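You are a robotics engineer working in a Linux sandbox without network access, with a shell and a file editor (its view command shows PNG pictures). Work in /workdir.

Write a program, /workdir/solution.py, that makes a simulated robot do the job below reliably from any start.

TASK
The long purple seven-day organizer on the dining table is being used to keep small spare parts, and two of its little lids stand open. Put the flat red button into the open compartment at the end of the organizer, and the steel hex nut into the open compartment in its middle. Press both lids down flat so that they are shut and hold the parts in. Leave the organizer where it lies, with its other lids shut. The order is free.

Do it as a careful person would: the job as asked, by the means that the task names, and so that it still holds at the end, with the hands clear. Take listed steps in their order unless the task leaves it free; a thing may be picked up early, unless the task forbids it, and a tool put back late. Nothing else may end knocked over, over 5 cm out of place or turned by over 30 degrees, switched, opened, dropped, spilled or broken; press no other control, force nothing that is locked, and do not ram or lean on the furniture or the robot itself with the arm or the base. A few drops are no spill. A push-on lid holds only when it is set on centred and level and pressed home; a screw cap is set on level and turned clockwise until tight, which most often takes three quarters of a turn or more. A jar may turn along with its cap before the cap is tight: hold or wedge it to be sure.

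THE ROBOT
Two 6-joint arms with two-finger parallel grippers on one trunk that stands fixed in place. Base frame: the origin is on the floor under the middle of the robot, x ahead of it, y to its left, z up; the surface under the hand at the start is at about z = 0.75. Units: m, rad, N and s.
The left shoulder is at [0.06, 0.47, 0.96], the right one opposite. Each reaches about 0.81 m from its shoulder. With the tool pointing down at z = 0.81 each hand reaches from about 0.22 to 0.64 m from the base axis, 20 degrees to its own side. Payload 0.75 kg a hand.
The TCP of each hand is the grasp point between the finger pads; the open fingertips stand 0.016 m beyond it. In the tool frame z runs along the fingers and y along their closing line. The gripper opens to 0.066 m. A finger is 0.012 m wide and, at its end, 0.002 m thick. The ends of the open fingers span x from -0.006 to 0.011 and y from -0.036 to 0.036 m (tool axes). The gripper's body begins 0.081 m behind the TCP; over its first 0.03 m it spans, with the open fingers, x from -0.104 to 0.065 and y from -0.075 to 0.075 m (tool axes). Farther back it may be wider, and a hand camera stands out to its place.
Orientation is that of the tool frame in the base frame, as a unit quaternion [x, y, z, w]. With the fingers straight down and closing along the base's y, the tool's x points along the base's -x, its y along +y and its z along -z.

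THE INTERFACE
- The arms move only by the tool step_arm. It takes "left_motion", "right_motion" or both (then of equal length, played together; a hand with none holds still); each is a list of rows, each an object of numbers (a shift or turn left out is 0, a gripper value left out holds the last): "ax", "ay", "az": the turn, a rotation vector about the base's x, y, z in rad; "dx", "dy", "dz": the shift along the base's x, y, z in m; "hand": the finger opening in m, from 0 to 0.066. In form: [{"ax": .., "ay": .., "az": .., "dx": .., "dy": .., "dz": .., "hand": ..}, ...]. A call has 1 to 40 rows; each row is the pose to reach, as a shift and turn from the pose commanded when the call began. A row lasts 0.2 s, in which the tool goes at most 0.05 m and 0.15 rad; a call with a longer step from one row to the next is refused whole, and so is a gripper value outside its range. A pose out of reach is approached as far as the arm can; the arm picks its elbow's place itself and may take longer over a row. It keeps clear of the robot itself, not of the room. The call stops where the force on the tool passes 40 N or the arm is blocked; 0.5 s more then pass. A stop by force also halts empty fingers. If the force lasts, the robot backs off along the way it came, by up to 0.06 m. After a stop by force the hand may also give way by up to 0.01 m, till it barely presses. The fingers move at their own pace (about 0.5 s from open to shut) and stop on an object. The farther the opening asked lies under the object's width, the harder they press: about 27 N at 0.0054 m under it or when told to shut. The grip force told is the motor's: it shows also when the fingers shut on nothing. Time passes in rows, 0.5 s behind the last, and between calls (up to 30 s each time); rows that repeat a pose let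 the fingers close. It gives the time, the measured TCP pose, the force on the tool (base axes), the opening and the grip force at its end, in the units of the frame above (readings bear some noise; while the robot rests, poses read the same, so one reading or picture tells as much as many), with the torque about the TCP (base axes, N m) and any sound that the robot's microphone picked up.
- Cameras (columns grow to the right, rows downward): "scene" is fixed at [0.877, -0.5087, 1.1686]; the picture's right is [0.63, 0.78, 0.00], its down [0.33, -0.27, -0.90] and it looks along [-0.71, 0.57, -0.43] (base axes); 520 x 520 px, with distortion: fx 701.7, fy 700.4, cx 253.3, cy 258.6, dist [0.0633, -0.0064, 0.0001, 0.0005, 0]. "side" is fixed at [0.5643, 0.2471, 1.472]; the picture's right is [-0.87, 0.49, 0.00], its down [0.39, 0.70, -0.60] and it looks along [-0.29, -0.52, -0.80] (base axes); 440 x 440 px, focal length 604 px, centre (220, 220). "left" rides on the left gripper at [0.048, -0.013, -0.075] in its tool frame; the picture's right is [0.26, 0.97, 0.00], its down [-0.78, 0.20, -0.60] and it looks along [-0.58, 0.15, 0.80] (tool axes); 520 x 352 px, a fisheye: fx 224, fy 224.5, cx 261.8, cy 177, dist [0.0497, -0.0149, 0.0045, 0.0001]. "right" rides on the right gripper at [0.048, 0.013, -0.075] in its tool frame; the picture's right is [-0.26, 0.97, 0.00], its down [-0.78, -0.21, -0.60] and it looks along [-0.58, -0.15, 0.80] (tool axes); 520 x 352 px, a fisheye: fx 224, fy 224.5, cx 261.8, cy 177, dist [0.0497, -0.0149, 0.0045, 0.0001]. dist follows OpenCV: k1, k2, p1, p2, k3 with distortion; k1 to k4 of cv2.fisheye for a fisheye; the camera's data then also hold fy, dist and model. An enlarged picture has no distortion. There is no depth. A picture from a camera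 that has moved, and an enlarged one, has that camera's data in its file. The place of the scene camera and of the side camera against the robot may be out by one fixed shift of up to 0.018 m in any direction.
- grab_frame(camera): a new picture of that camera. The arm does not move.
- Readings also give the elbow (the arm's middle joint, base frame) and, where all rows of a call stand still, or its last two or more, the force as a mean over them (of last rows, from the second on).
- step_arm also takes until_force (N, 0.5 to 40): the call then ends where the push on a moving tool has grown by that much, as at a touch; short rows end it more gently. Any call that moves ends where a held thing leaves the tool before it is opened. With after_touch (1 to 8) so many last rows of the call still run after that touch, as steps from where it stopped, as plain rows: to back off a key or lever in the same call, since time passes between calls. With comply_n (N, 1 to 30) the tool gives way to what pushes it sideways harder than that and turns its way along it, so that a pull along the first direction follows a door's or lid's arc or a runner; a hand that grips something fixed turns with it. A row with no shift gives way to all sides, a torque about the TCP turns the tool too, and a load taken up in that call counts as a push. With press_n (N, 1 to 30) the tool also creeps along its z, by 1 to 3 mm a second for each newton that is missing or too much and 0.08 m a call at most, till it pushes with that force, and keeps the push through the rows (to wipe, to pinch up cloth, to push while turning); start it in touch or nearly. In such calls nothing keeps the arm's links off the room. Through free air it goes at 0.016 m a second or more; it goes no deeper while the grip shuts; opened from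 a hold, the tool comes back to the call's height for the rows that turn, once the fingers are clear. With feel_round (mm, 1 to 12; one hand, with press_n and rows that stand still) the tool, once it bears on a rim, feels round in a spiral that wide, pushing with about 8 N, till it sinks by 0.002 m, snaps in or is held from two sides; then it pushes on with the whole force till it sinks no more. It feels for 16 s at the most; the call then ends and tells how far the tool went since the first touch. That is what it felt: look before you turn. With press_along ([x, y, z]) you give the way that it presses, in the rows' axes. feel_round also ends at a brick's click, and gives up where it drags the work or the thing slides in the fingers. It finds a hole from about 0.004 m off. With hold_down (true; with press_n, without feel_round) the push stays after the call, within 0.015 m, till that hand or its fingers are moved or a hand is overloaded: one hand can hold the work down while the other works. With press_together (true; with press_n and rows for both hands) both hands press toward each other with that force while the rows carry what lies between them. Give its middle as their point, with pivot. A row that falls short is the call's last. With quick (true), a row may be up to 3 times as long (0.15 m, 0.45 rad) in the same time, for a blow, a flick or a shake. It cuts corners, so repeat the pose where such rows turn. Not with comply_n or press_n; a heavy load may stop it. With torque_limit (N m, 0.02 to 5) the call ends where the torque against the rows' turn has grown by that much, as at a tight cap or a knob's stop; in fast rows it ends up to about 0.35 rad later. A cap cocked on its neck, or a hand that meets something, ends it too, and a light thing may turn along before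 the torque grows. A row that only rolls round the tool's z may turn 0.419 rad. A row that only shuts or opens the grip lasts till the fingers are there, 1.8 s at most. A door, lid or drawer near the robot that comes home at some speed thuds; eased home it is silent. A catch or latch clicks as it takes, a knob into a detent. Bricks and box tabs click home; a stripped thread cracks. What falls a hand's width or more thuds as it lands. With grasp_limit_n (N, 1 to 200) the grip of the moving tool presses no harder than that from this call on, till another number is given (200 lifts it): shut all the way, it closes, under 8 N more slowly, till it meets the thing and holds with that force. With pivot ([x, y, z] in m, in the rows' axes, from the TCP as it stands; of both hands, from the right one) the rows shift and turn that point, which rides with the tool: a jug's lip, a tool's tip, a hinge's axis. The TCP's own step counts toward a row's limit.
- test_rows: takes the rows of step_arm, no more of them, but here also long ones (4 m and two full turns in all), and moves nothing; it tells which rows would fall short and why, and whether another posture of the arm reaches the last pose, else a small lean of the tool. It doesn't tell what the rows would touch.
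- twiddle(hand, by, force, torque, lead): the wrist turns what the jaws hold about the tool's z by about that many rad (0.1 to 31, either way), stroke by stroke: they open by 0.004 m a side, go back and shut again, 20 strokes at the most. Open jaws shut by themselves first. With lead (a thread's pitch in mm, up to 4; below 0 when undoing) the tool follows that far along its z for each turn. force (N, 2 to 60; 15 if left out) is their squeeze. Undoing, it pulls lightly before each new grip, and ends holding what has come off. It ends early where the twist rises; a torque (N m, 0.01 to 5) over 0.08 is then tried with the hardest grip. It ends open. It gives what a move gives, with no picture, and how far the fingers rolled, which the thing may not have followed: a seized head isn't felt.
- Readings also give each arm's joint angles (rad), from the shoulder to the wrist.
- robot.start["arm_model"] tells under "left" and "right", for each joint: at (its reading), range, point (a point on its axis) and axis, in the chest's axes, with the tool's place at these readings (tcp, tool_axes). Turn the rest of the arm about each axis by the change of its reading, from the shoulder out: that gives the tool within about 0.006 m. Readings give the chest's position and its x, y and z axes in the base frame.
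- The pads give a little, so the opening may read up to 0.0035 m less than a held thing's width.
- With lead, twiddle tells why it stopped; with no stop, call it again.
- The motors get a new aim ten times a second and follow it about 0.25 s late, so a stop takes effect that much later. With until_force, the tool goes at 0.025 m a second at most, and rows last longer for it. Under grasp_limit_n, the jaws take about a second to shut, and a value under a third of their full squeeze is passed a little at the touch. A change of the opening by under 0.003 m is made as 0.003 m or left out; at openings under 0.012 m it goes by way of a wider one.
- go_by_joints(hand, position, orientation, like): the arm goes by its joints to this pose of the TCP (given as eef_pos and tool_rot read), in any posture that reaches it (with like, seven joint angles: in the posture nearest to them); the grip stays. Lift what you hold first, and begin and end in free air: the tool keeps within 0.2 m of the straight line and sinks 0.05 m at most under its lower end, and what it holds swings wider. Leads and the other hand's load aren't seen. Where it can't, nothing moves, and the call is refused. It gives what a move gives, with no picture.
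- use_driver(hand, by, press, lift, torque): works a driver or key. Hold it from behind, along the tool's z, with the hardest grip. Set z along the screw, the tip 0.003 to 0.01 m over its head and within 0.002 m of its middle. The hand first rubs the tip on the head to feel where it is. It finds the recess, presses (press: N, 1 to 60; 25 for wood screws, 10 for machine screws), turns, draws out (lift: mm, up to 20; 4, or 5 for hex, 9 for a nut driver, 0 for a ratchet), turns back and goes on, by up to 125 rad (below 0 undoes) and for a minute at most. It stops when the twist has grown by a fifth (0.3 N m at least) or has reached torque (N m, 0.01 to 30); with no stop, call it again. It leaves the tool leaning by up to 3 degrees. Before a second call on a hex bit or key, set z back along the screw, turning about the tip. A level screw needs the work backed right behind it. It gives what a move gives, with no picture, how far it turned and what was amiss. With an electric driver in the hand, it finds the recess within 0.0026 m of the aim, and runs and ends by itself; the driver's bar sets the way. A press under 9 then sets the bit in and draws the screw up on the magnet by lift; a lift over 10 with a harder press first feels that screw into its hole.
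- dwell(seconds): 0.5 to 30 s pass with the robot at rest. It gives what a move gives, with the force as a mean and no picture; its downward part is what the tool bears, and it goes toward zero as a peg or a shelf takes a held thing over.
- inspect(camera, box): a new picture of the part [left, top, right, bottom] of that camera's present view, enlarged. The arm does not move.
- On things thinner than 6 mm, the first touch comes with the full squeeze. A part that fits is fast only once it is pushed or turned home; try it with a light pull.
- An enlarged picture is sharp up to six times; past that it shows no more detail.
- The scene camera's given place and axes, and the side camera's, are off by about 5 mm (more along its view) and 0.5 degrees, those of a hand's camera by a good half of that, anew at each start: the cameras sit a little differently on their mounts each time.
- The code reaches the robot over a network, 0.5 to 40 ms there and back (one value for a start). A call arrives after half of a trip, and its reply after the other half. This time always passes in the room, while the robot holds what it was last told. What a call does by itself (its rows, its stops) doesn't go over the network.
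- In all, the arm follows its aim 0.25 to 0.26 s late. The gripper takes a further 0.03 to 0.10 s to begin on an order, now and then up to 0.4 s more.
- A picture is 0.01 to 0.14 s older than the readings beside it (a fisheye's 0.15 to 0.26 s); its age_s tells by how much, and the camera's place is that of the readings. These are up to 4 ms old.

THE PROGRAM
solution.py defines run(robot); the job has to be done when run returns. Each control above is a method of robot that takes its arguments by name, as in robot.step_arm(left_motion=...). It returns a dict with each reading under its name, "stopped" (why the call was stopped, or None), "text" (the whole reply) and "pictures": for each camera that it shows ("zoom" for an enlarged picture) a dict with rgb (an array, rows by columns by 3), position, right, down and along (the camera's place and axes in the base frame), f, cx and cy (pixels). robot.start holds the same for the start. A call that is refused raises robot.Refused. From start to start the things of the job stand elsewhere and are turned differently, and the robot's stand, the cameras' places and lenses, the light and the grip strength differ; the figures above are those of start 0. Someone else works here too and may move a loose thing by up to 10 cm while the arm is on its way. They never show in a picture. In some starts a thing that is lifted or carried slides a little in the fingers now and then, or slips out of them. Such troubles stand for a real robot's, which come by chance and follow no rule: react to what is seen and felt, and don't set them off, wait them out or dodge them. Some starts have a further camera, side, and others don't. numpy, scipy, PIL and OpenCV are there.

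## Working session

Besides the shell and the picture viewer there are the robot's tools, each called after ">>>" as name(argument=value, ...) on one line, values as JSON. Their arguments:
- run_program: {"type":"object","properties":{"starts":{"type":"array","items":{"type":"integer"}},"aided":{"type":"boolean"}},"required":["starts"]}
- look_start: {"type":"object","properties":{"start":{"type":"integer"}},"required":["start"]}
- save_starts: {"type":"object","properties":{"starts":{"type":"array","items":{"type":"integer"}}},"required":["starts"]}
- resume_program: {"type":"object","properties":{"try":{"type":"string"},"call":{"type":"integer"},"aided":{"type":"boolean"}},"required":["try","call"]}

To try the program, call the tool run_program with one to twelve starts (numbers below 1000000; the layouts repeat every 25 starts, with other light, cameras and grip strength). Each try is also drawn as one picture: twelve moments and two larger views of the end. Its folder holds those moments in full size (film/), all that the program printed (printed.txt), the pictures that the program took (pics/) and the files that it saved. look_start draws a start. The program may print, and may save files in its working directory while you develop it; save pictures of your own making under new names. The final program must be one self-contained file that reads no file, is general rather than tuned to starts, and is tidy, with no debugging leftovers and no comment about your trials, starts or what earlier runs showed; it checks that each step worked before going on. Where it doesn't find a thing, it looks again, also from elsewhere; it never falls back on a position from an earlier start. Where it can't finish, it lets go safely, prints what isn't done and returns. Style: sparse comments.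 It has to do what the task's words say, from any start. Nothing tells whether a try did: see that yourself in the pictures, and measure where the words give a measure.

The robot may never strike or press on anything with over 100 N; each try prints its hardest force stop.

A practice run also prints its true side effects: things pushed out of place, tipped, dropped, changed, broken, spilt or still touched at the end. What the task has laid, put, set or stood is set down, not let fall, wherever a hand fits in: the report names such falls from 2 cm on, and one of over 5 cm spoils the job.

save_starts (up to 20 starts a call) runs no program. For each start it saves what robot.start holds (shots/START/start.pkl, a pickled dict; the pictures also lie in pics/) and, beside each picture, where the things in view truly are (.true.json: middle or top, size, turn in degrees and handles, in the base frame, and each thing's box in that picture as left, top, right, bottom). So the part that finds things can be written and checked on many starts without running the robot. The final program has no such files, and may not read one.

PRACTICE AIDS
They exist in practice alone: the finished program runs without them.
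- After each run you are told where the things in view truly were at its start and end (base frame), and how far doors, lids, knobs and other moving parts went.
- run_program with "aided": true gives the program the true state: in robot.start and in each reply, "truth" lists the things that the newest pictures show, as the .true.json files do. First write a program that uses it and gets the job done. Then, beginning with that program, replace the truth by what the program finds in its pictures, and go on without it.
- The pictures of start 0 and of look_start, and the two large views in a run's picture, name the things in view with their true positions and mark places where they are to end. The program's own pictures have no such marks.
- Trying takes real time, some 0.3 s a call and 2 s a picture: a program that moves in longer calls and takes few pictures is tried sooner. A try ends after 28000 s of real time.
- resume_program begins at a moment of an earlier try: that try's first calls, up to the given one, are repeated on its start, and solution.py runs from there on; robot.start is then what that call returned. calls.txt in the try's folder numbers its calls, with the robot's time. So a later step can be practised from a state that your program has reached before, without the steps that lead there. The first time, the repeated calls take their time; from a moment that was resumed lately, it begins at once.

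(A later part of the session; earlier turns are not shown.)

```bash
cd /workdir && wc -l src/*.py && cat src/a_geom.py src/b_vision.py
```

```text
  152 src/a_geom.py
  285 src/b_vision.py
  215 src/c_hand.py
  368 src/d_job.py
   22 src/z_dev.py
 1042 total
"""Puts the button and the nut into the pill organizer and presses both lids shut.

The hand cameras measure the fingertips against the organizer and the parts; the arm's own
readings only bridge the short moves between two looks.
"""
import cv2
import numpy as np
from scipy.spatial.transform import Rotation

MM = 1e-3
DEG = np.pi / 180
UP = np.array([0.0, 0.0, 1.0])
DOWN = np.diag([-1.0, 1.0, -1.0])
TABLE_Z = 0.75
TIP = np.array([4.0, 0.0, 16.0]) * MM  # middle of the fingertips, from the TCP
WIDE_OPEN = 0.066

# Organizer frame: origin under its middle, x toward the hinges, y along the row of cells.
PITCH = 36 * MM
HINGE = np.array([24.0, 0.0, 25.0]) * MM
LID_OPEN = 110.0
LID_TOP = 27.3 * MM
CELL_FLOOR = 2 * MM
MIDDLE = 3

inv = np.linalg.inv
norm = np.linalg.norm


class Trouble(Exception):
    pass


# ---------------------------------------------------------------- geometry

def turn(v):
    return cv2.Rodrigues(np.asarray(v, float))[0]


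def pose(R=np.eye(3), p=(0, 0, 0)):
    T = np.eye(4)
    T[:3, :3], T[:3, 3] = R, p
    return T


def shifted(T, d):
    return pose(T[:3, :3], T[:3, 3] + d)


def twist(x):
    return pose(turn(x[3:]), x[:3])


def untwist(T):
    return np.r_[T[:3, 3], Rotation.from_matrix(T[:3, :3]).as_rotvec()]


def gap(A, B):
    """Shift and turn from pose A to pose B, in the outer frame's axes."""
    return np.r_[B[:3, 3] - A[:3, 3], untwist(B @ inv(A))[3:]]


def between(A, B, t):
    d = gap(A, B) * t
    return pose(turn(d[3:]) @ A[:3, :3], A[:3, 3] + d[:3])


def apply(T, X):
    return np.asarray(X) @ T[:3, :3].T + T[:3, 3]


def slopes(f, x, h=1e-5):
    y = f(x)
    return y, np.array([(f(x + d) - y) / h for d in h * np.eye(len(x))]).T


# A solid is a convex body of eight corners, ordered like those of box().
FACES = np.array([(0, 1, 3, 2), (4, 6, 7, 5), (0, 4, 5, 1), (2, 3, 7, 6), (0, 2, 6, 4), (1, 5, 7, 3)])
TOP_FACE = 5
EDGES = [(a, a + s, [i for i, f in enumerate(FACES) if a in f and a + s in f])
         for a in range(8) for s in (1, 2, 4) if not a & s]


def box(xs, ys, zs):
    return np.array([[x, y, z] for x in xs for y in ys for z in zs], float) * MM


def planes(solid):
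    F = solid[FACES]
    n = np.cross(F[:, 2] - F[:, 0], F[:, 3] - F[:, 1])
    n *= (np.sign(((F.mean(1) - solid.mean(0)) * n).sum(1)) / norm(n, axis=1))[:, None]
    return n, (n * F.mean(1)).sum(1)


def hidden(solids, eye, X, reach=1.0, grow=-0.1 * MM):
    """Which rays from the eye through X meet a solid within reach times their length."""
    hit = np.zeros(len(X), bool)
    for solid in solids:
        n, d = planes(solid)
        along = (X - eye) @ n.T
        t = (d + grow - n @ eye) / np.where(np.abs(along) < 1e-12, 1e-12, along)
        hit |= np.where(along < 0, t, 0).max(1) < np.where(along >= 0, t, reach).min(1).clip(max=reach)
    return hit


def wire(solid, step):
    return np.vstack([np.linspace(solid[a], solid[b], int(norm(solid[b] - solid[a]) / step) + 2)
                      for a, b, _ in EDGES])


def clearance(planed, X):
    """Least distance of the points X[..., n, 3] from solids given by their planes."""
    return np.min([(X @ n.T - d).max(-1).min(-1) for n, d in planed], axis=0)


def finger_pair(opening, low, high):
    """Two mirrored solids between sections (height, x from, x to, y from, y to), in the tip frame."""
    return [np.array([[s[1 + i], side * (opening / 2 / MM + s[3 + k]), -s[0]]
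                      for i in (0, 1) for k in (0, 1) for s in (low, high)]) * MM for side in (-1, 1)]


def blades(opening):
    return finger_pair(opening, (0, -5, 5, -0.09, 1.67), (48, -22.04, 14.41, 4.61, 23.22))


def fingers(opening):
    return (blades(opening) + finger_pair(opening, (48, -22, 15, 4, 24), (100, -34, 22, 6, 32))
            + finger_pair(opening, (54, -28, 24, 5, 28), (76, -32, 27, 6, 31)))


GRIPPER_BODY = [box((-32, 61), (-75, 75), (-127, -97)), box((-108, -32), (-25, 25), (-145, -97))]


def cell_middle(cell):
    return np.array([0.0, (cell - MIDDLE) * PITCH, 0.0])


def lid(cell, angle):
    flat = box((-33.7, 23.8), (-16.8, 16.8), (24.9, 27.0)) - HINGE
    return flat @ turn([0, angle * DEG, 0]).T + HINGE + cell_middle(cell)


def organizer(lids):
    return [box((-23.9, 23.9), (-127.4, 127.4), (0, 23.3))] + [lid(k, a) for k, a in enumerate(lids)]


def walls(cell):
    y = cell_middle(cell)[1] / MM
    row, height = (-127.5, 127.5), (-10, 24)
    return [box((-24, -21), row, height), box((21, 24), row, height),
            box((-24, 24), (-127.5, y - 16.5), height), box((-24, 24), (y + 16.5, 127.5), height)]


# ---------------------------------------------------------------- pictures

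class View:
    def __init__(self, picture):
        self.lens = picture
        self.rgb = cv2.GaussianBlur(np.asarray(picture['rgb'], np.float32), (0, 0), 0.8)
        axes = np.c_[picture['right'], picture['down'], picture['along']]
        self.pose = pose(Rotation.from_matrix(axes).as_matrix(), picture['position'])
        self.screens = []  # solids in front of the lens, in the camera's frame

    @property
    def eye(self):
        return self.pose[:3, 3]

    def pixels(self, X):
        """Picture points of points in the camera's frame."""
        c = self.lens
        xy = X[..., :2] / np.maximum(X[..., 2:], 1e-4)
        r = norm(xy, axis=-1, keepdims=True) + 1e-9
        if c.get('model') == 'fisheye':
            a = np.arctan(r)
            xy = xy * a / r * (1 + sum(k * a ** (2 * i + 2) for i, k in enumerate(c['dist'])))
        elif 'dist' in c:
            r = np.minimum(r, 1)
            xy = xy * (1 + c['dist'][0] * r ** 2 + c['dist'][1] * r ** 4)
        return xy * [c['f'], c.get('fy', c['f'])] + [c['cx'] - 0.5, c['cy'] - 0.5]

    def shows(self, X, margin=3):
        uv = self.pixels(X)
        seen = ((uv > margin) & (uv < np.array(self.rgb.shape[1::-1]) - 1 - margin)).all(-1)
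        seen &= X[..., 2] > np.maximum(0.02, 0.5 * norm(X, axis=-1))
        seen[seen] = ~hidden(self.screens, np.zeros(3), X[seen], grow=1.2 * MM)
        return seen

    def plan(self, middle, half, step):
        """Top view of the level square about middle: colours, what is seen of it, its points."""
        s = np.arange(-half, half + step / 2, step)
        X = middle + np.stack(np.meshgrid(s, s, [0.0], indexing='ij'), -1)[:, :, 0]
        C = apply(inv(self.pose), X)
        return sample(self.rgb, self.pixels(C)), self.shows(C), X


def sample(image, uv):
    uv = uv.clip(-1e4, 1e4).astype(np.float32)
    return cv2.remap(image, uv[..., 0], uv[..., 1], cv2.INTER_LINEAR, borderMode=cv2.BORDER_REPLICATE)


def purple(rgb):
    return (np.minimum(rgb[..., 2], 1.6 * rgb[..., 0]) - rgb[..., 1]) / (rgb.sum(-1) + 25)


def red(rgb):
    r, g, b = np.moveaxis(rgb, -1, 0)
    return np.minimum(r - 2 * g + b, 2 * (r - b)).clip(0) / (r + g + b + 25)


def tint(rgb):
    """Brightness and two colour differences, so that shade counts less than colour."""
    r, g, b = np.moveaxis(np.log(rgb + 20), -1, 0)
    return np.stack([(r + g + b) / 4, r - b, r - 2 * g + b], -1)


def outline(solids, eye, step):
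    """Points on the solids' contours and upper edges: place, direction, outward side, flags."""
    rows = []
    for index, V in enumerate(solids):
        n, d = planes(V)
        facing = n @ eye > d
        for a, b, (f, g) in EDGES:
            contour, upper = facing[f] != facing[g], TOP_FACE in (f, g)
            if contour or (upper and facing[f]):
                e = V[b] - V[a]
                count = max(1, int(norm(e) / step))
                out = np.cross(e, V[a] - eye)
                out *= np.sign(out @ (V[a] - (V if contour else V[1::2]).mean(0))) / norm(out)
                t = (np.arange(count)[:, None] + 0.5) / count
                rows.append(np.c_[V[a] + t * e, np.tile(np.r_[e / norm(e), out, index, contour, upper], (count, 1))])
    return np.vstack(rows)


def edge_normals(view, to_camera, P):
    uv, ahead, outward = (view.pixels(apply(to_camera, P[:, :3] + 1e-4 * d)) for d in (0, P[:, 3:6], P[:, 6:9]))
    n = (ahead - uv)[:, ::-1] * [1, -1]
    return uv, n * (np.sign(((outward - uv) * n).sum(1)) / (norm(n, axis=1) + 1e-12))[:, None]


def find_edges(image, uv, n, reach, least):
    """How far along n the image falls most steeply (a colour image: changes most), and whether it does."""
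    s = np.arange(-reach - 2.0, reach + 3)
    line = uv[:, None] + s[:, None] * n[:, None]
    profile = sum(sample(image, line + k * (n[:, ::-1] * [1, -1])[:, None]) for k in (-1.5, 0, 1.5)) / 3
    g = profile[:, :-2] - profile[:, 2:]
    if g.ndim == 3:
        g = norm(g, axis=2)
    peak = (g[:, 1:-1] >= g[:, :-2]) & (g[:, 1:-1] >= g[:, 2:])
    k = np.argmax(np.where(peak, g[:, 1:-1], -1) * (1 - 0.4 * (s[2:-2] / reach) ** 2), 1)
    i = np.arange(len(uv))
    a, b, c = g[i, k], g[i, k + 1], g[i, k + 2]
    return s[k + 2] + 0.5 * (a - c) / np.minimum(a - 2 * b + c, -1e-9), peak[i, k] & (b > least)


def align(view, to_camera, x, spread, reaches, points, measure, weight=0.1, slack=1.5):
    """Moves a model, to_camera(x), onto the picture's edges.

    Gives x, its covariance, the share of edge points that agree, and their number.
    """
    prior = np.diag(1 / np.square(spread))
    for reach in reaches:
        P = points(x, reach)
        if len(P) < 16:
            return x, inv(prior), 0.0, 0
        uv, n = edge_normals(view, to_camera(x), P)
        offset, found = measure(P, uv, n, reach)
        X, goal, n = P[found, :3], (uv + offset[:, None] * n)[found], n[found]
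        scale = max(reach / 2.5, 1.0)
        for _ in range(4):
            r, J = slopes(lambda x: ((view.pixels(apply(to_camera(x), X)) - goal) * n).sum(1), x)
            w = weight / scale ** 2 / (1 + (r / scale) ** 2) ** 2
            H = J.T @ (J * w[:, None]) + prior
            x = x - np.linalg.solve(H, J.T @ (w * r) + prior @ x)
    agree = int((np.abs(r) < slack).sum())
    return x, inv(H), agree / len(P), agree


def fit_mount(view, mount, opening):
    """The camera's pose in the tip frame, from the outline of the fingers."""
    dark = -np.log(view.rgb.max(-1) + 10)

    def to_camera(x):
        return inv(mount @ twist(x))

    def points(x, reach):
        P = outline(blades(opening), inv(to_camera(x))[:3, 3], 0.7 * MM)
        return P[(P[:, 10] > 0) & (P[:, 2] > -0.03) & view.shows(apply(to_camera(x), P[:, :3]))]

    def measure(P, uv, n, reach):
        return find_edges(dark, uv, n, reach, 0.12) if reach > 3 else find_edges(view.rgb, uv, n, reach, 10)

    x, _, share, _ = align(view, to_camera, np.zeros(6), [3 * MM] * 3 + [0.3 * DEG] * 3,
                           (40, 24, 14, 8, 4, 3), points, measure, weight=0.3, slack=1.0)
    return mount @ twist(x), share


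def fit_organizer(view, frame, mount, lids, spread, reaches=(28, 18, 10, 6, 4, 3)):
    """Corrects frame, which carries the camera at mount and is given in the organizer's frame."""
    solids = organizer(lids)
    colour, light = purple(view.rgb), np.log(view.rgb.sum(-1) + 30)
    shut = np.r_[False, np.asarray(lids) < 5]

    def to_camera(x):
        return inv(frame @ twist(x) @ mount)

    def points(x, reach):
        eye = inv(to_camera(x))[:3, 3]
        P = outline(solids, eye, 2 * MM)
        C = apply(to_camera(x), P[:, :3])
        P = P[view.shows(C) & ~hidden(view.screens, np.zeros(3), C, 3, 1.2 * MM) & ~hidden(solids, eye, P[:, :3])]
        for d in (0.4 * MM, 2.5 * MM):
            P[:, 10] *= ~hidden(solids, eye, P[:, :3] + d * P[:, 6:9], 3)
        return P[(P[:, 10] > 0) | ((P[:, 11] > 0) & shut[P[:, 9].astype(int)] & (reach <= 6))]

    def measure(P, uv, n, reach):
        offset, found = find_edges(colour, uv, n, reach, 0.04)
        if reach <= 3:
            extra, sharp = find_edges(view.rgb, uv + offset[:, None] * n, n, 1, 6)
            offset = offset + np.where(sharp, extra, 0)
        inner = P[:, 10] == 0
        if inner.any():
            offset[inner], found[inner] = find_edges(light, uv[inner], n[inner], reach, 0.12)
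        return offset, found

    x, cov, share, count = align(view, to_camera, np.zeros(6), spread, reaches, points, measure)
    return frame @ twist(x), cov, share, count


def spot_organizer(view, middle, half, yaws, lid_sets):
    """Rough places of the organizer in a picture, best first, as (pose, lids)."""
    step = 2 * MM
    rgb, seen, X = view.plan(middle + LID_TOP * UP, half, step)
    colour = purple(rgb)
    at = np.unravel_index(np.argmax(cv2.blur((colour - 0.05).clip(0, 0.15) * seen, (31, 31))), seen.shape)
    near = tuple(slice(max(0, i - 130), i + 130) for i in at)
    score = (np.clip((colour - 0.02) / 0.05, -1, 1) * seen)[near].astype(np.float32)
    about, X, found = X[at] - LID_TOP * UP, X[near], []
    for lids in lid_sets:
        for yaw in yaws:
            R, stencil = turn(yaw * UP), np.zeros((181, 181), np.float32)
            for solid in organizer(lids):
                rays = solid @ R.T + about - view.eye
                flat = view.eye + rays * (X[0, 0, 2] - view.eye[2]) / np.minimum(rays[:, 2:], -0.01) - about
                cv2.fillConvexPoly(stencil, cv2.convexHull(np.round(flat[:, 1::-1] / step + 90).astype(np.int32)), 1)
            match = cv2.filter2D(score, -1, stencil, borderType=cv2.BORDER_CONSTANT)
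            at = np.unravel_index(np.argmax(match), match.shape)
            found.append((match[at], pose(R, X[at] - LID_TOP * UP), lids))
    found.sort(key=lambda f: -f[0])
    return [f[1:] for f in found[:4] if f[0] > 300]


class Part:
    """A flat part. Its frame stands under its middle; rings are the outlines of its top."""

    def __init__(self, name, width, height, hole=None):
        self.name, self.width, self.height, self.hole = name, width, height, hole
        self.place = None

    def rim(self):
        a = np.arange(6) * 60 * DEG + 30 * DEG if self.hole else np.arange(16) * np.pi / 8
        radius = self.width / 2 / (np.cos(30 * DEG) if self.hole else 1)
        return np.vstack([np.c_[radius * np.cos(a), radius * np.sin(a), 0 * a + z] for z in (0, self.height)])

    def edges(self, eye):
        if not self.hole:
            a = np.arange(64) * np.pi / 32
            out = np.c_[np.cos(a), np.sin(a), 0 * a]
            z = np.where(out @ eye > self.width / 2, 0.7 * MM, self.height - 0.7 * MM)
            return np.c_[out * (self.width / 2 - 0.1 * MM) + z[:, None] * UP, np.cross(UP, out), out]
        rows = []
        for width, side, count in ((self.width, 1, 8), (self.hole, -1, 4)):
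            for a in np.arange(6) * 60 * DEG:
                out, along = np.array([np.cos(a), np.sin(a), 0]), np.array([-np.sin(a), np.cos(a), 0])
                rows += [np.r_[(out + t * along) * width / 2 + self.height * UP, along, side * out]
                         for t in np.linspace(-0.45, 0.45, count)]
        return np.array(rows)

    def spot(self, view, middle, half):
        """Likely poses on the level square about middle, best first, as (score, pose)."""
        step = (0.5 if half < 0.05 else 1.0) * MM
        rgb, seen, X = view.plan(middle + self.height * UP, half + 0.016, step)
        image = cv2.GaussianBlur(tint(rgb) if self.hole else red(rgb)[..., None], (0, 0), 0.5 * MM / step)
        image = image.reshape(*seen.shape, -1)

        def at(radius, a, source=image):
            return np.roll(source, (-round(radius * np.cos(a) / step), -round(radius * np.sin(a) / step)), (0, 1))

        yaws = np.arange(0, 60, 10) * DEG if self.hole else [0.0]
        scores = []
        for yaw in yaws:
            if self.hole:
                sides = yaw + np.arange(6) * 60 * DEG
                face = np.array([at((self.width + self.hole) / 4, a) for a in yaw + np.arange(12) * 30 * DEG])
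                top = face.mean(0)
                contrast = [norm(top - at(r, a), axis=-1) for a in sides
                            for r in (self.width / 2 + 1.7 * MM, self.hole / 2 - 1.7 * MM)]
                scores.append(np.sort(contrast, 0)[1:7].mean(0) - 1.5 * norm(face - top, axis=-1).mean(0))
            else:
                sides = np.arange(12) * 30 * DEG
                contrast = [at(self.width / 2 - 2.5 * MM, a) - at(self.width / 2 + 3 * MM, a) for a in sides]
                scores.append(2 * np.sort(contrast, 0)[1:7].mean(0)[..., 0])
        border = int(0.016 / step)
        usable = np.pad(seen[border:-border, border:-border], border)
        usable &= cv2.blur(seen.astype(np.float32), (int(self.width / step),) * 2) > 0.8
        best, found = np.where(usable, np.max(scores, 0), 0), []
        while len(found) < 4 and best.max() > 0.04:
            i = np.unravel_index(np.argmax(best), best.shape)
            yaw = yaws[int(np.argmax([s[i] for s in scores]))]
            found.append((float(best[i]), pose(turn(yaw * UP), X[i] - self.height * UP)))
            best[norm(X - X[i], axis=-1) < self.width * 0.7] = 0
        return found

    def fit(self, view, place, spread, cover=()):
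        """Corrects the part's pose by its edges; cover are solids that may hide some of them."""
        colour = tint(view.rgb) if self.hole else red(view.rgb)
        size = view.lens['f'] * MM / norm(place[:3, 3] - view.eye)

        def to_camera(x):
            return inv(view.pose) @ place @ twist(x)

        def points(x, reach):
            P = self.edges(inv(to_camera(x))[:3, 3])
            return P[view.shows(apply(to_camera(x), P[:, :3]))
                     & ~hidden(cover, view.eye, apply(place @ twist(x), P[:, :3]), grow=0.5 * MM)]

        def measure(P, uv, n, reach):
            if reach <= 2 and not self.hole:
                offset, found = find_edges(colour, uv, n, reach, 0.015)
                extra, sharp = find_edges(view.rgb, uv + offset[:, None] * n, n, 1, 6)
                return offset + np.where(sharp, extra, 0), found
            return find_edges(colour, uv, n, reach, 0.04 if self.hole else 0.015)

        reaches = [max(2, round(r * size)) for r in (2.2, 1.5, 1.0, 0.6)] + [2]
        x, _, share, count = align(view, to_camera, np.zeros(6), spread, reaches, points, measure,
                                   weight=0.3, slack=max(1.0, 0.35 * size))
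        return place @ twist(x), share, count
```

```bash
cd /workdir && cat src/c_hand.py src/z_dev.py build.sh util.py
```

```text
# ---------------------------------------------------------------- the arms

class Belief:
    """Kalman filter over the organizer's place (x, y, z, yaw) and each hand's reading error."""
    ERROR = {'left': slice(4, 11), 'right': slice(11, 18)}  # shift, turn, roll about the fingers

    def __init__(self):
        self.x = np.zeros(18)
        self.cov = np.diag(np.square([1, 1, 1, 1] + 2 * ([6 * MM] * 3 + [2 * DEG] * 3 + [4 * DEG])))

    def organizer(self, x=None):
        x = self.x if x is None else x
        return pose(turn(x[3] * UP), x[:3])

    def set_organizer(self, T, spread):
        self.x[:4] = *T[:3, 3], np.arctan2(T[1, 0], T[0, 0])
        self.cov[:4] = self.cov[:, :4] = 0
        self.cov[:4, :4] = np.diag(np.square(spread))

    def loosen_organizer(self, shift, yaw):
        self.cov[:4, :4] += np.diag(np.square([shift, shift, 0, yaw]))

    def true(self, side, read, x=None):
        e = (self.x if x is None else x)[self.ERROR[side]]
        return pose(turn(e[3:6]) @ read[:3, :3] @ turn(e[6] * UP), read[:3, 3] + e[:3])

    def read(self, side, true):
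        e = self.x[self.ERROR[side]]
        return pose(turn(-e[3:6]) @ true[:3, :3] @ turn(-e[6] * UP), true[:3, 3] - e[:3])

    def moved(self, side, way):
        shift, angle = norm(way[:3]), norm(way[3:])
        grow = [0.3 * MM + 0.015 * shift + 1.5 * MM * angle] * 3 + [(0.2 + 3 * shift + 0.5 * angle) * DEG] * 3 + [0]
        self.cov[self.ERROR[side], self.ERROR[side]] += np.diag(np.square(grow))

    def observe(self, side, read, seen, cov):
        """seen is the tip frame as measured in the organizer's frame."""
        miss, J = slopes(lambda x: untwist(inv(seen) @ inv(self.organizer(x)) @ self.true(side, read, x)), self.x)
        noise = cov + np.diag(np.square([0.15 * MM] * 3 + [0.2 * DEG] * 3))
        if miss @ np.linalg.solve(J @ self.cov @ J.T + noise, miss) > 30:
            self.loosen_organizer(norm(miss[:3]), norm(miss[3:]))
            self.moved(side, np.r_[0.1, np.zeros(5)])
        gain = self.cov @ J.T @ inv(J @ self.cov @ J.T + noise)
        self.x = self.x - gain @ miss
        self.cov = self.cov - gain @ J @ self.cov


class Hand:
    """One arm. Poses are those of the tip frame; commands lead them by each joint's friction."""
    JOINTS = [0, 1, 3, 4, 5, 6]
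    SHOULDER = 1
    STRETCH = 0.590  # farthest from shoulder to wrist at which the arm still steers well

    def __init__(self, robot, side, belief):
        self.robot, self.side, self.belief = robot, side, belief
        model, chest = robot.start['arm_model'][side], np.array(robot.start['chest position'])
        self.at = np.array(model['at'])[self.JOINTS]
        self.limits = np.array(model['range'])[self.JOINTS]
        self.points = np.array(model['point'])[self.JOINTS] + chest
        self.axes = np.array(model['axis'])[self.JOINTS]
        self.axes /= norm(self.axes, axis=1)[:, None]
        R = Rotation.from_matrix(np.array(model['tool_axes']).T).as_matrix()
        self.home = pose(R, chest + model['tcp'] + R @ TIP)
        self.wrist = apply(inv(self.home), self.points[4])
        self.take(robot.start)
        self.command = self.read
        self.heading = np.zeros(6)
        self.lag = np.zeros((6, 2))  # per joint: learnt steady lag and learnt extra friction
        self.lag_cov = np.array([np.diag([0.01 ** 2, s ** 2]) for s in (0.002, 0.003, 0.003, 0.002, 0.002, 0.002)])
        self.mount, self.mount_share = None, 0.0
        self.held = None  # the part's frame in the tip frame

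    def fk(self, q):
        T, axes, points = np.eye(4), [], []
        for axis, point, angle in zip(self.axes, self.points, q - self.at):
            axes.append(T[:3, :3] @ axis)
            points.append(apply(T, point))
            R = turn(axis * angle)
            T = T @ pose(R, point - R @ point)
        T = T @ self.home
        return T, np.vstack([np.cross(axes, T[:3, 3] - np.array(points)).T, np.array(axes).T])

    def ik(self, goal, q, stiffness=0.2, locked=()):
        """stiffness weighs a radian of turn against a metre; a low one lets the tool lean instead."""
        q, weight = np.array(q, float), np.r_[1, 1, 1, [stiffness] * 3]
        for _ in range(25):
            T, J = self.fk(q)
            J = J * weight[:, None]
            J[:, list(locked)] = 0
            step = np.linalg.solve(J.T @ J + 1e-6 * np.eye(6), J.T @ (gap(T, goal) * weight))
            q += step * min(1, 0.3 / (np.abs(step).max() + 1e-12))
            q[2] = max(q[2], 0.35)
            if np.abs(step).max() < 1e-5:
                break
        return q

    def take(self, reply):
        self.reply = reply
        q = np.array(reply[self.side + '_joint angles'])[self.JOINTS]
        T, J = self.fk(q)
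        miss = reply[self.side + '_eef_pos'] - apply(T, -TIP)
        self.q = q + np.linalg.solve(J[:3].T @ J[:3] + 0.01 * np.eye(6), J[:3].T @ miss)
        self.read = self.fk(self.q)[0]
        self.opening = reply[self.side + '_gripper_width']

    @property
    def tip(self):
        return self.belief.true(self.side, self.read)

    def stretch(self, T):
        return norm(apply(self.belief.read(self.side, T), self.wrist) - self.points[1])

    def reaches(self, T):
        if not 0.25 < self.stretch(T) < self.STRETCH:
            return False
        goal = self.belief.read(self.side, T)
        q = self.ik(goal, self.at)
        return bool(norm(gap(self.fk(q)[0], goal)) < 0.002 and q[4] > 0.25
                    and (q > self.limits[:, 0] + 0.2).all() and (q < self.limits[:, 1] - 0.2).all())

    def lead(self, q, heading):
        """How far a joint's command must lead it; the shoulder's friction grows with its load."""
        load = 0.05 * (norm((apply(self.fk(q)[0], self.wrist) - self.points[1])[:2]) - 0.12)
        friction = np.array([0.003, load, 0.006, 0.002, 0.003, 0.003]) + self.lag[:, 1]
        return self.lag[:, 0] - [0, load, 0, 0, 0, 0] + heading * friction.clip(0)

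    def learn(self, before, wanted):
        miss = self.ik(self.command, self.q) - self.q - self.lead(self.q, self.heading)
        for j in range(6):
            self.lag_cov[j, 0, 0] += (0.001 + 0.01 * norm(self.q - before)) ** 2
            if max(self.heading[j] * (self.q[j] - before[j]), abs(wanted[j] - before[j])) > 0.0015:
                h, P = np.array([1, self.heading[j]]), self.lag_cov[j]
                gain = P @ h / (h @ P @ h + 0.0015 ** 2)
                self.lag[j] += gain * miss[j]
                self.lag_cov[j] = P - np.outer(gain, h @ P)

    def send(self, commands, opening=None, **options):
        """Plays commanded poses, with rows put in where a step would be too long."""
        tcp = pose(p=-TIP)
        poses = [self.command]
        for T in commands:
            last = poses[-1]
            way = gap(last @ tcp, T @ tcp)
            count = int(max(norm(way[:3]) / 0.045, norm(way[3:]) / 0.14)) + 1
            poses += [between(last, T, (k + 1) / count) for k in range(count)]
        before = self.read
        for first in range(1, len(poses), 40):
            rows = [dict(zip(('dx', 'dy', 'dz', 'ax', 'ay', 'az'), map(float, gap(self.command @ tcp, T @ tcp))))
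                    for T in poses[first:first + 40]]
            if opening is not None:
                rows = [dict(row, hand=float(opening)) for row in rows]
            self.take(self.robot.step_arm(**{self.side + '_motion': rows}, **options))
            self.command = poses[first:first + 40][-1]
            if self.reply['stopped'] or options:
                self.command = self.read
                self.heading[:] = 0
                self.lag_cov[:, 0, 0] += 0.01 ** 2
                break
        self.belief.moved(self.side, gap(before, self.read))
        return not self.reply['stopped']

    def move(self, goals, speed=0.1, opening=None, fine=False, touching=False):
        """Straight moves through the goals. A fine move leans the tool a little rather than reverse the shoulder."""
        path, last = [], self.read
        for goal in goals:
            goal = self.belief.read(self.side, goal)
            way = gap(last, goal)
            count = int(max(norm(way[:3]) / (0.2 * speed), norm(way[3:]) / 0.11)) + 1
            path += [between(last, goal, (k + 1) / count) for k in range(count)]
            last = goal
        q, anchor, before, commands = self.q, self.q.copy(), self.q, []
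        for T in path:
            ahead = self.ik(T, q, 0.03 if fine else 0.2)
            if fine and -0.02 < (ahead - q)[self.SHOULDER] * self.heading[self.SHOULDER] < 0:
                ahead = self.ik(T, q, 0.03, [self.SHOULDER])
            q = ahead
            turned = np.abs(q - anchor) > 0.0006
            self.heading[turned], anchor[turned] = np.sign(q - anchor)[turned], q[turned]
            commands.append(self.fk(q + self.lead(q, self.heading))[0])
        done = self.send(commands + commands[-1:] * 2, opening)
        if done and not touching:
            self.learn(before, q)
        return done

    def settle(self, goal, tolerance, tries=3):
        for _ in range(tries):
            if norm(gap(self.tip, goal)[:3]) < tolerance or not self.move([goal], 0.03, fine=True):
                break
        return norm(gap(self.tip, goal)[:3])

    def grip(self, opening):
        self.send([self.command] * 4, opening)

    def picture(self, part=None):
        if part is None:
            view = View(self.robot.grab_frame(camera=self.side)['pictures'][self.side])
        else:
            view = View(self.robot.inspect(camera=self.side, box=[int(v) for v in part])['pictures']['zoom'])
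        if self.mount is None:
            self.mount = inv(self.read) @ view.pose
        view.pose = self.tip @ self.mount
        view.screens = [apply(inv(self.mount), f) for f in fingers(self.opening)]
        return view

    def calibrate(self):
        """Finds the camera's place against the fingers."""
        if self.mount_share < 0.9:
            view = self.picture((160, 70, 360, 210))
            view.screens = []
            mount, share = fit_mount(view, self.mount, self.opening)
            note('mount', self.side, mount[:3, 3] / MM, share)
            if share > max(0.5, self.mount_share):
                self.mount, self.mount_share = mount, share



import pickle, time, traceback
np.set_printoptions(precision=1, suppress=True, linewidth=200)
CALLS = []
def note(*a):
    print(f'[{len(CALLS)}]', *[(round(float(x), 4 if abs(x) < 0.1 else 2) if isinstance(x, (float, np.floating)) else str(x).replace('  ', ' ').replace('  ', ' ').replace('[ ', '[')) for x in a])
class Spy:
    def __init__(s, robot): s.robot = robot; s.start = robot.start; s.Refused = robot.Refused
    def __getattr__(s, name):
        def call(**k):
            r = getattr(s.robot, name)(**k); CALLS.append((name, k, r))
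            if r.get('stopped'): note('STOPPED', r['stopped'])
            for line in r['text'].split('\n'):
                if 'sound' in line or 'click' in line or 'thud' in line: note('TEXT', line)
            return r
        return call
_run = run
def run(robot):
    try: _run(Spy(robot))
    except Exception: print(traceback.format_exc())
    if not hasattr(robot, 'replay'): pickle.dump((robot.start, CALLS), open('log.pkl', 'wb'))
cat src/a_geom.py src/b_vision.py src/c_hand.py src/d_job.py src/z_dev.py > solution.py; python3 -m py_compile solution.py
import json,pickle,glob,numpy as np,cv2
def load(s): return pickle.load(open(f'shots/{s}/start.pkl','rb'))
def truth(s):
    T={}
    for f in glob.glob(f'shots/{s}/pics/*.true.json'):
        for t in json.load(open(f))['things']: T[t['name']]=t
    return T
def montage(ims,cols,path,size=None,bgr=False):
    size=size or (max(i.shape[1] for i in ims),max(i.shape[0] for i in ims))
    out=[]
    for i in ims:
        if i.ndim==2: i=np.dstack([i]*3)
        s=min(size[0]/i.shape[1],size[1]/i.shape[0])
        j=cv2.resize(i,None,fx=s,fy=s,interpolation=cv2.INTER_AREA if s<1 else cv2.INTER_CUBIC)[:size[1],:size[0]]
        c=np.zeros((size[1],size[0],3),np.uint8); c[:j.shape[0],:j.shape[1]]=j; out.append(c)
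    while len(out)%cols: out.append(np.zeros_like(out[0]))
    M=np.vstack([np.hstack(out[i:i+cols]) for i in range(0,len(out),cols)])
    cv2.imwrite(path,M if bgr else M[...,::-1])
```

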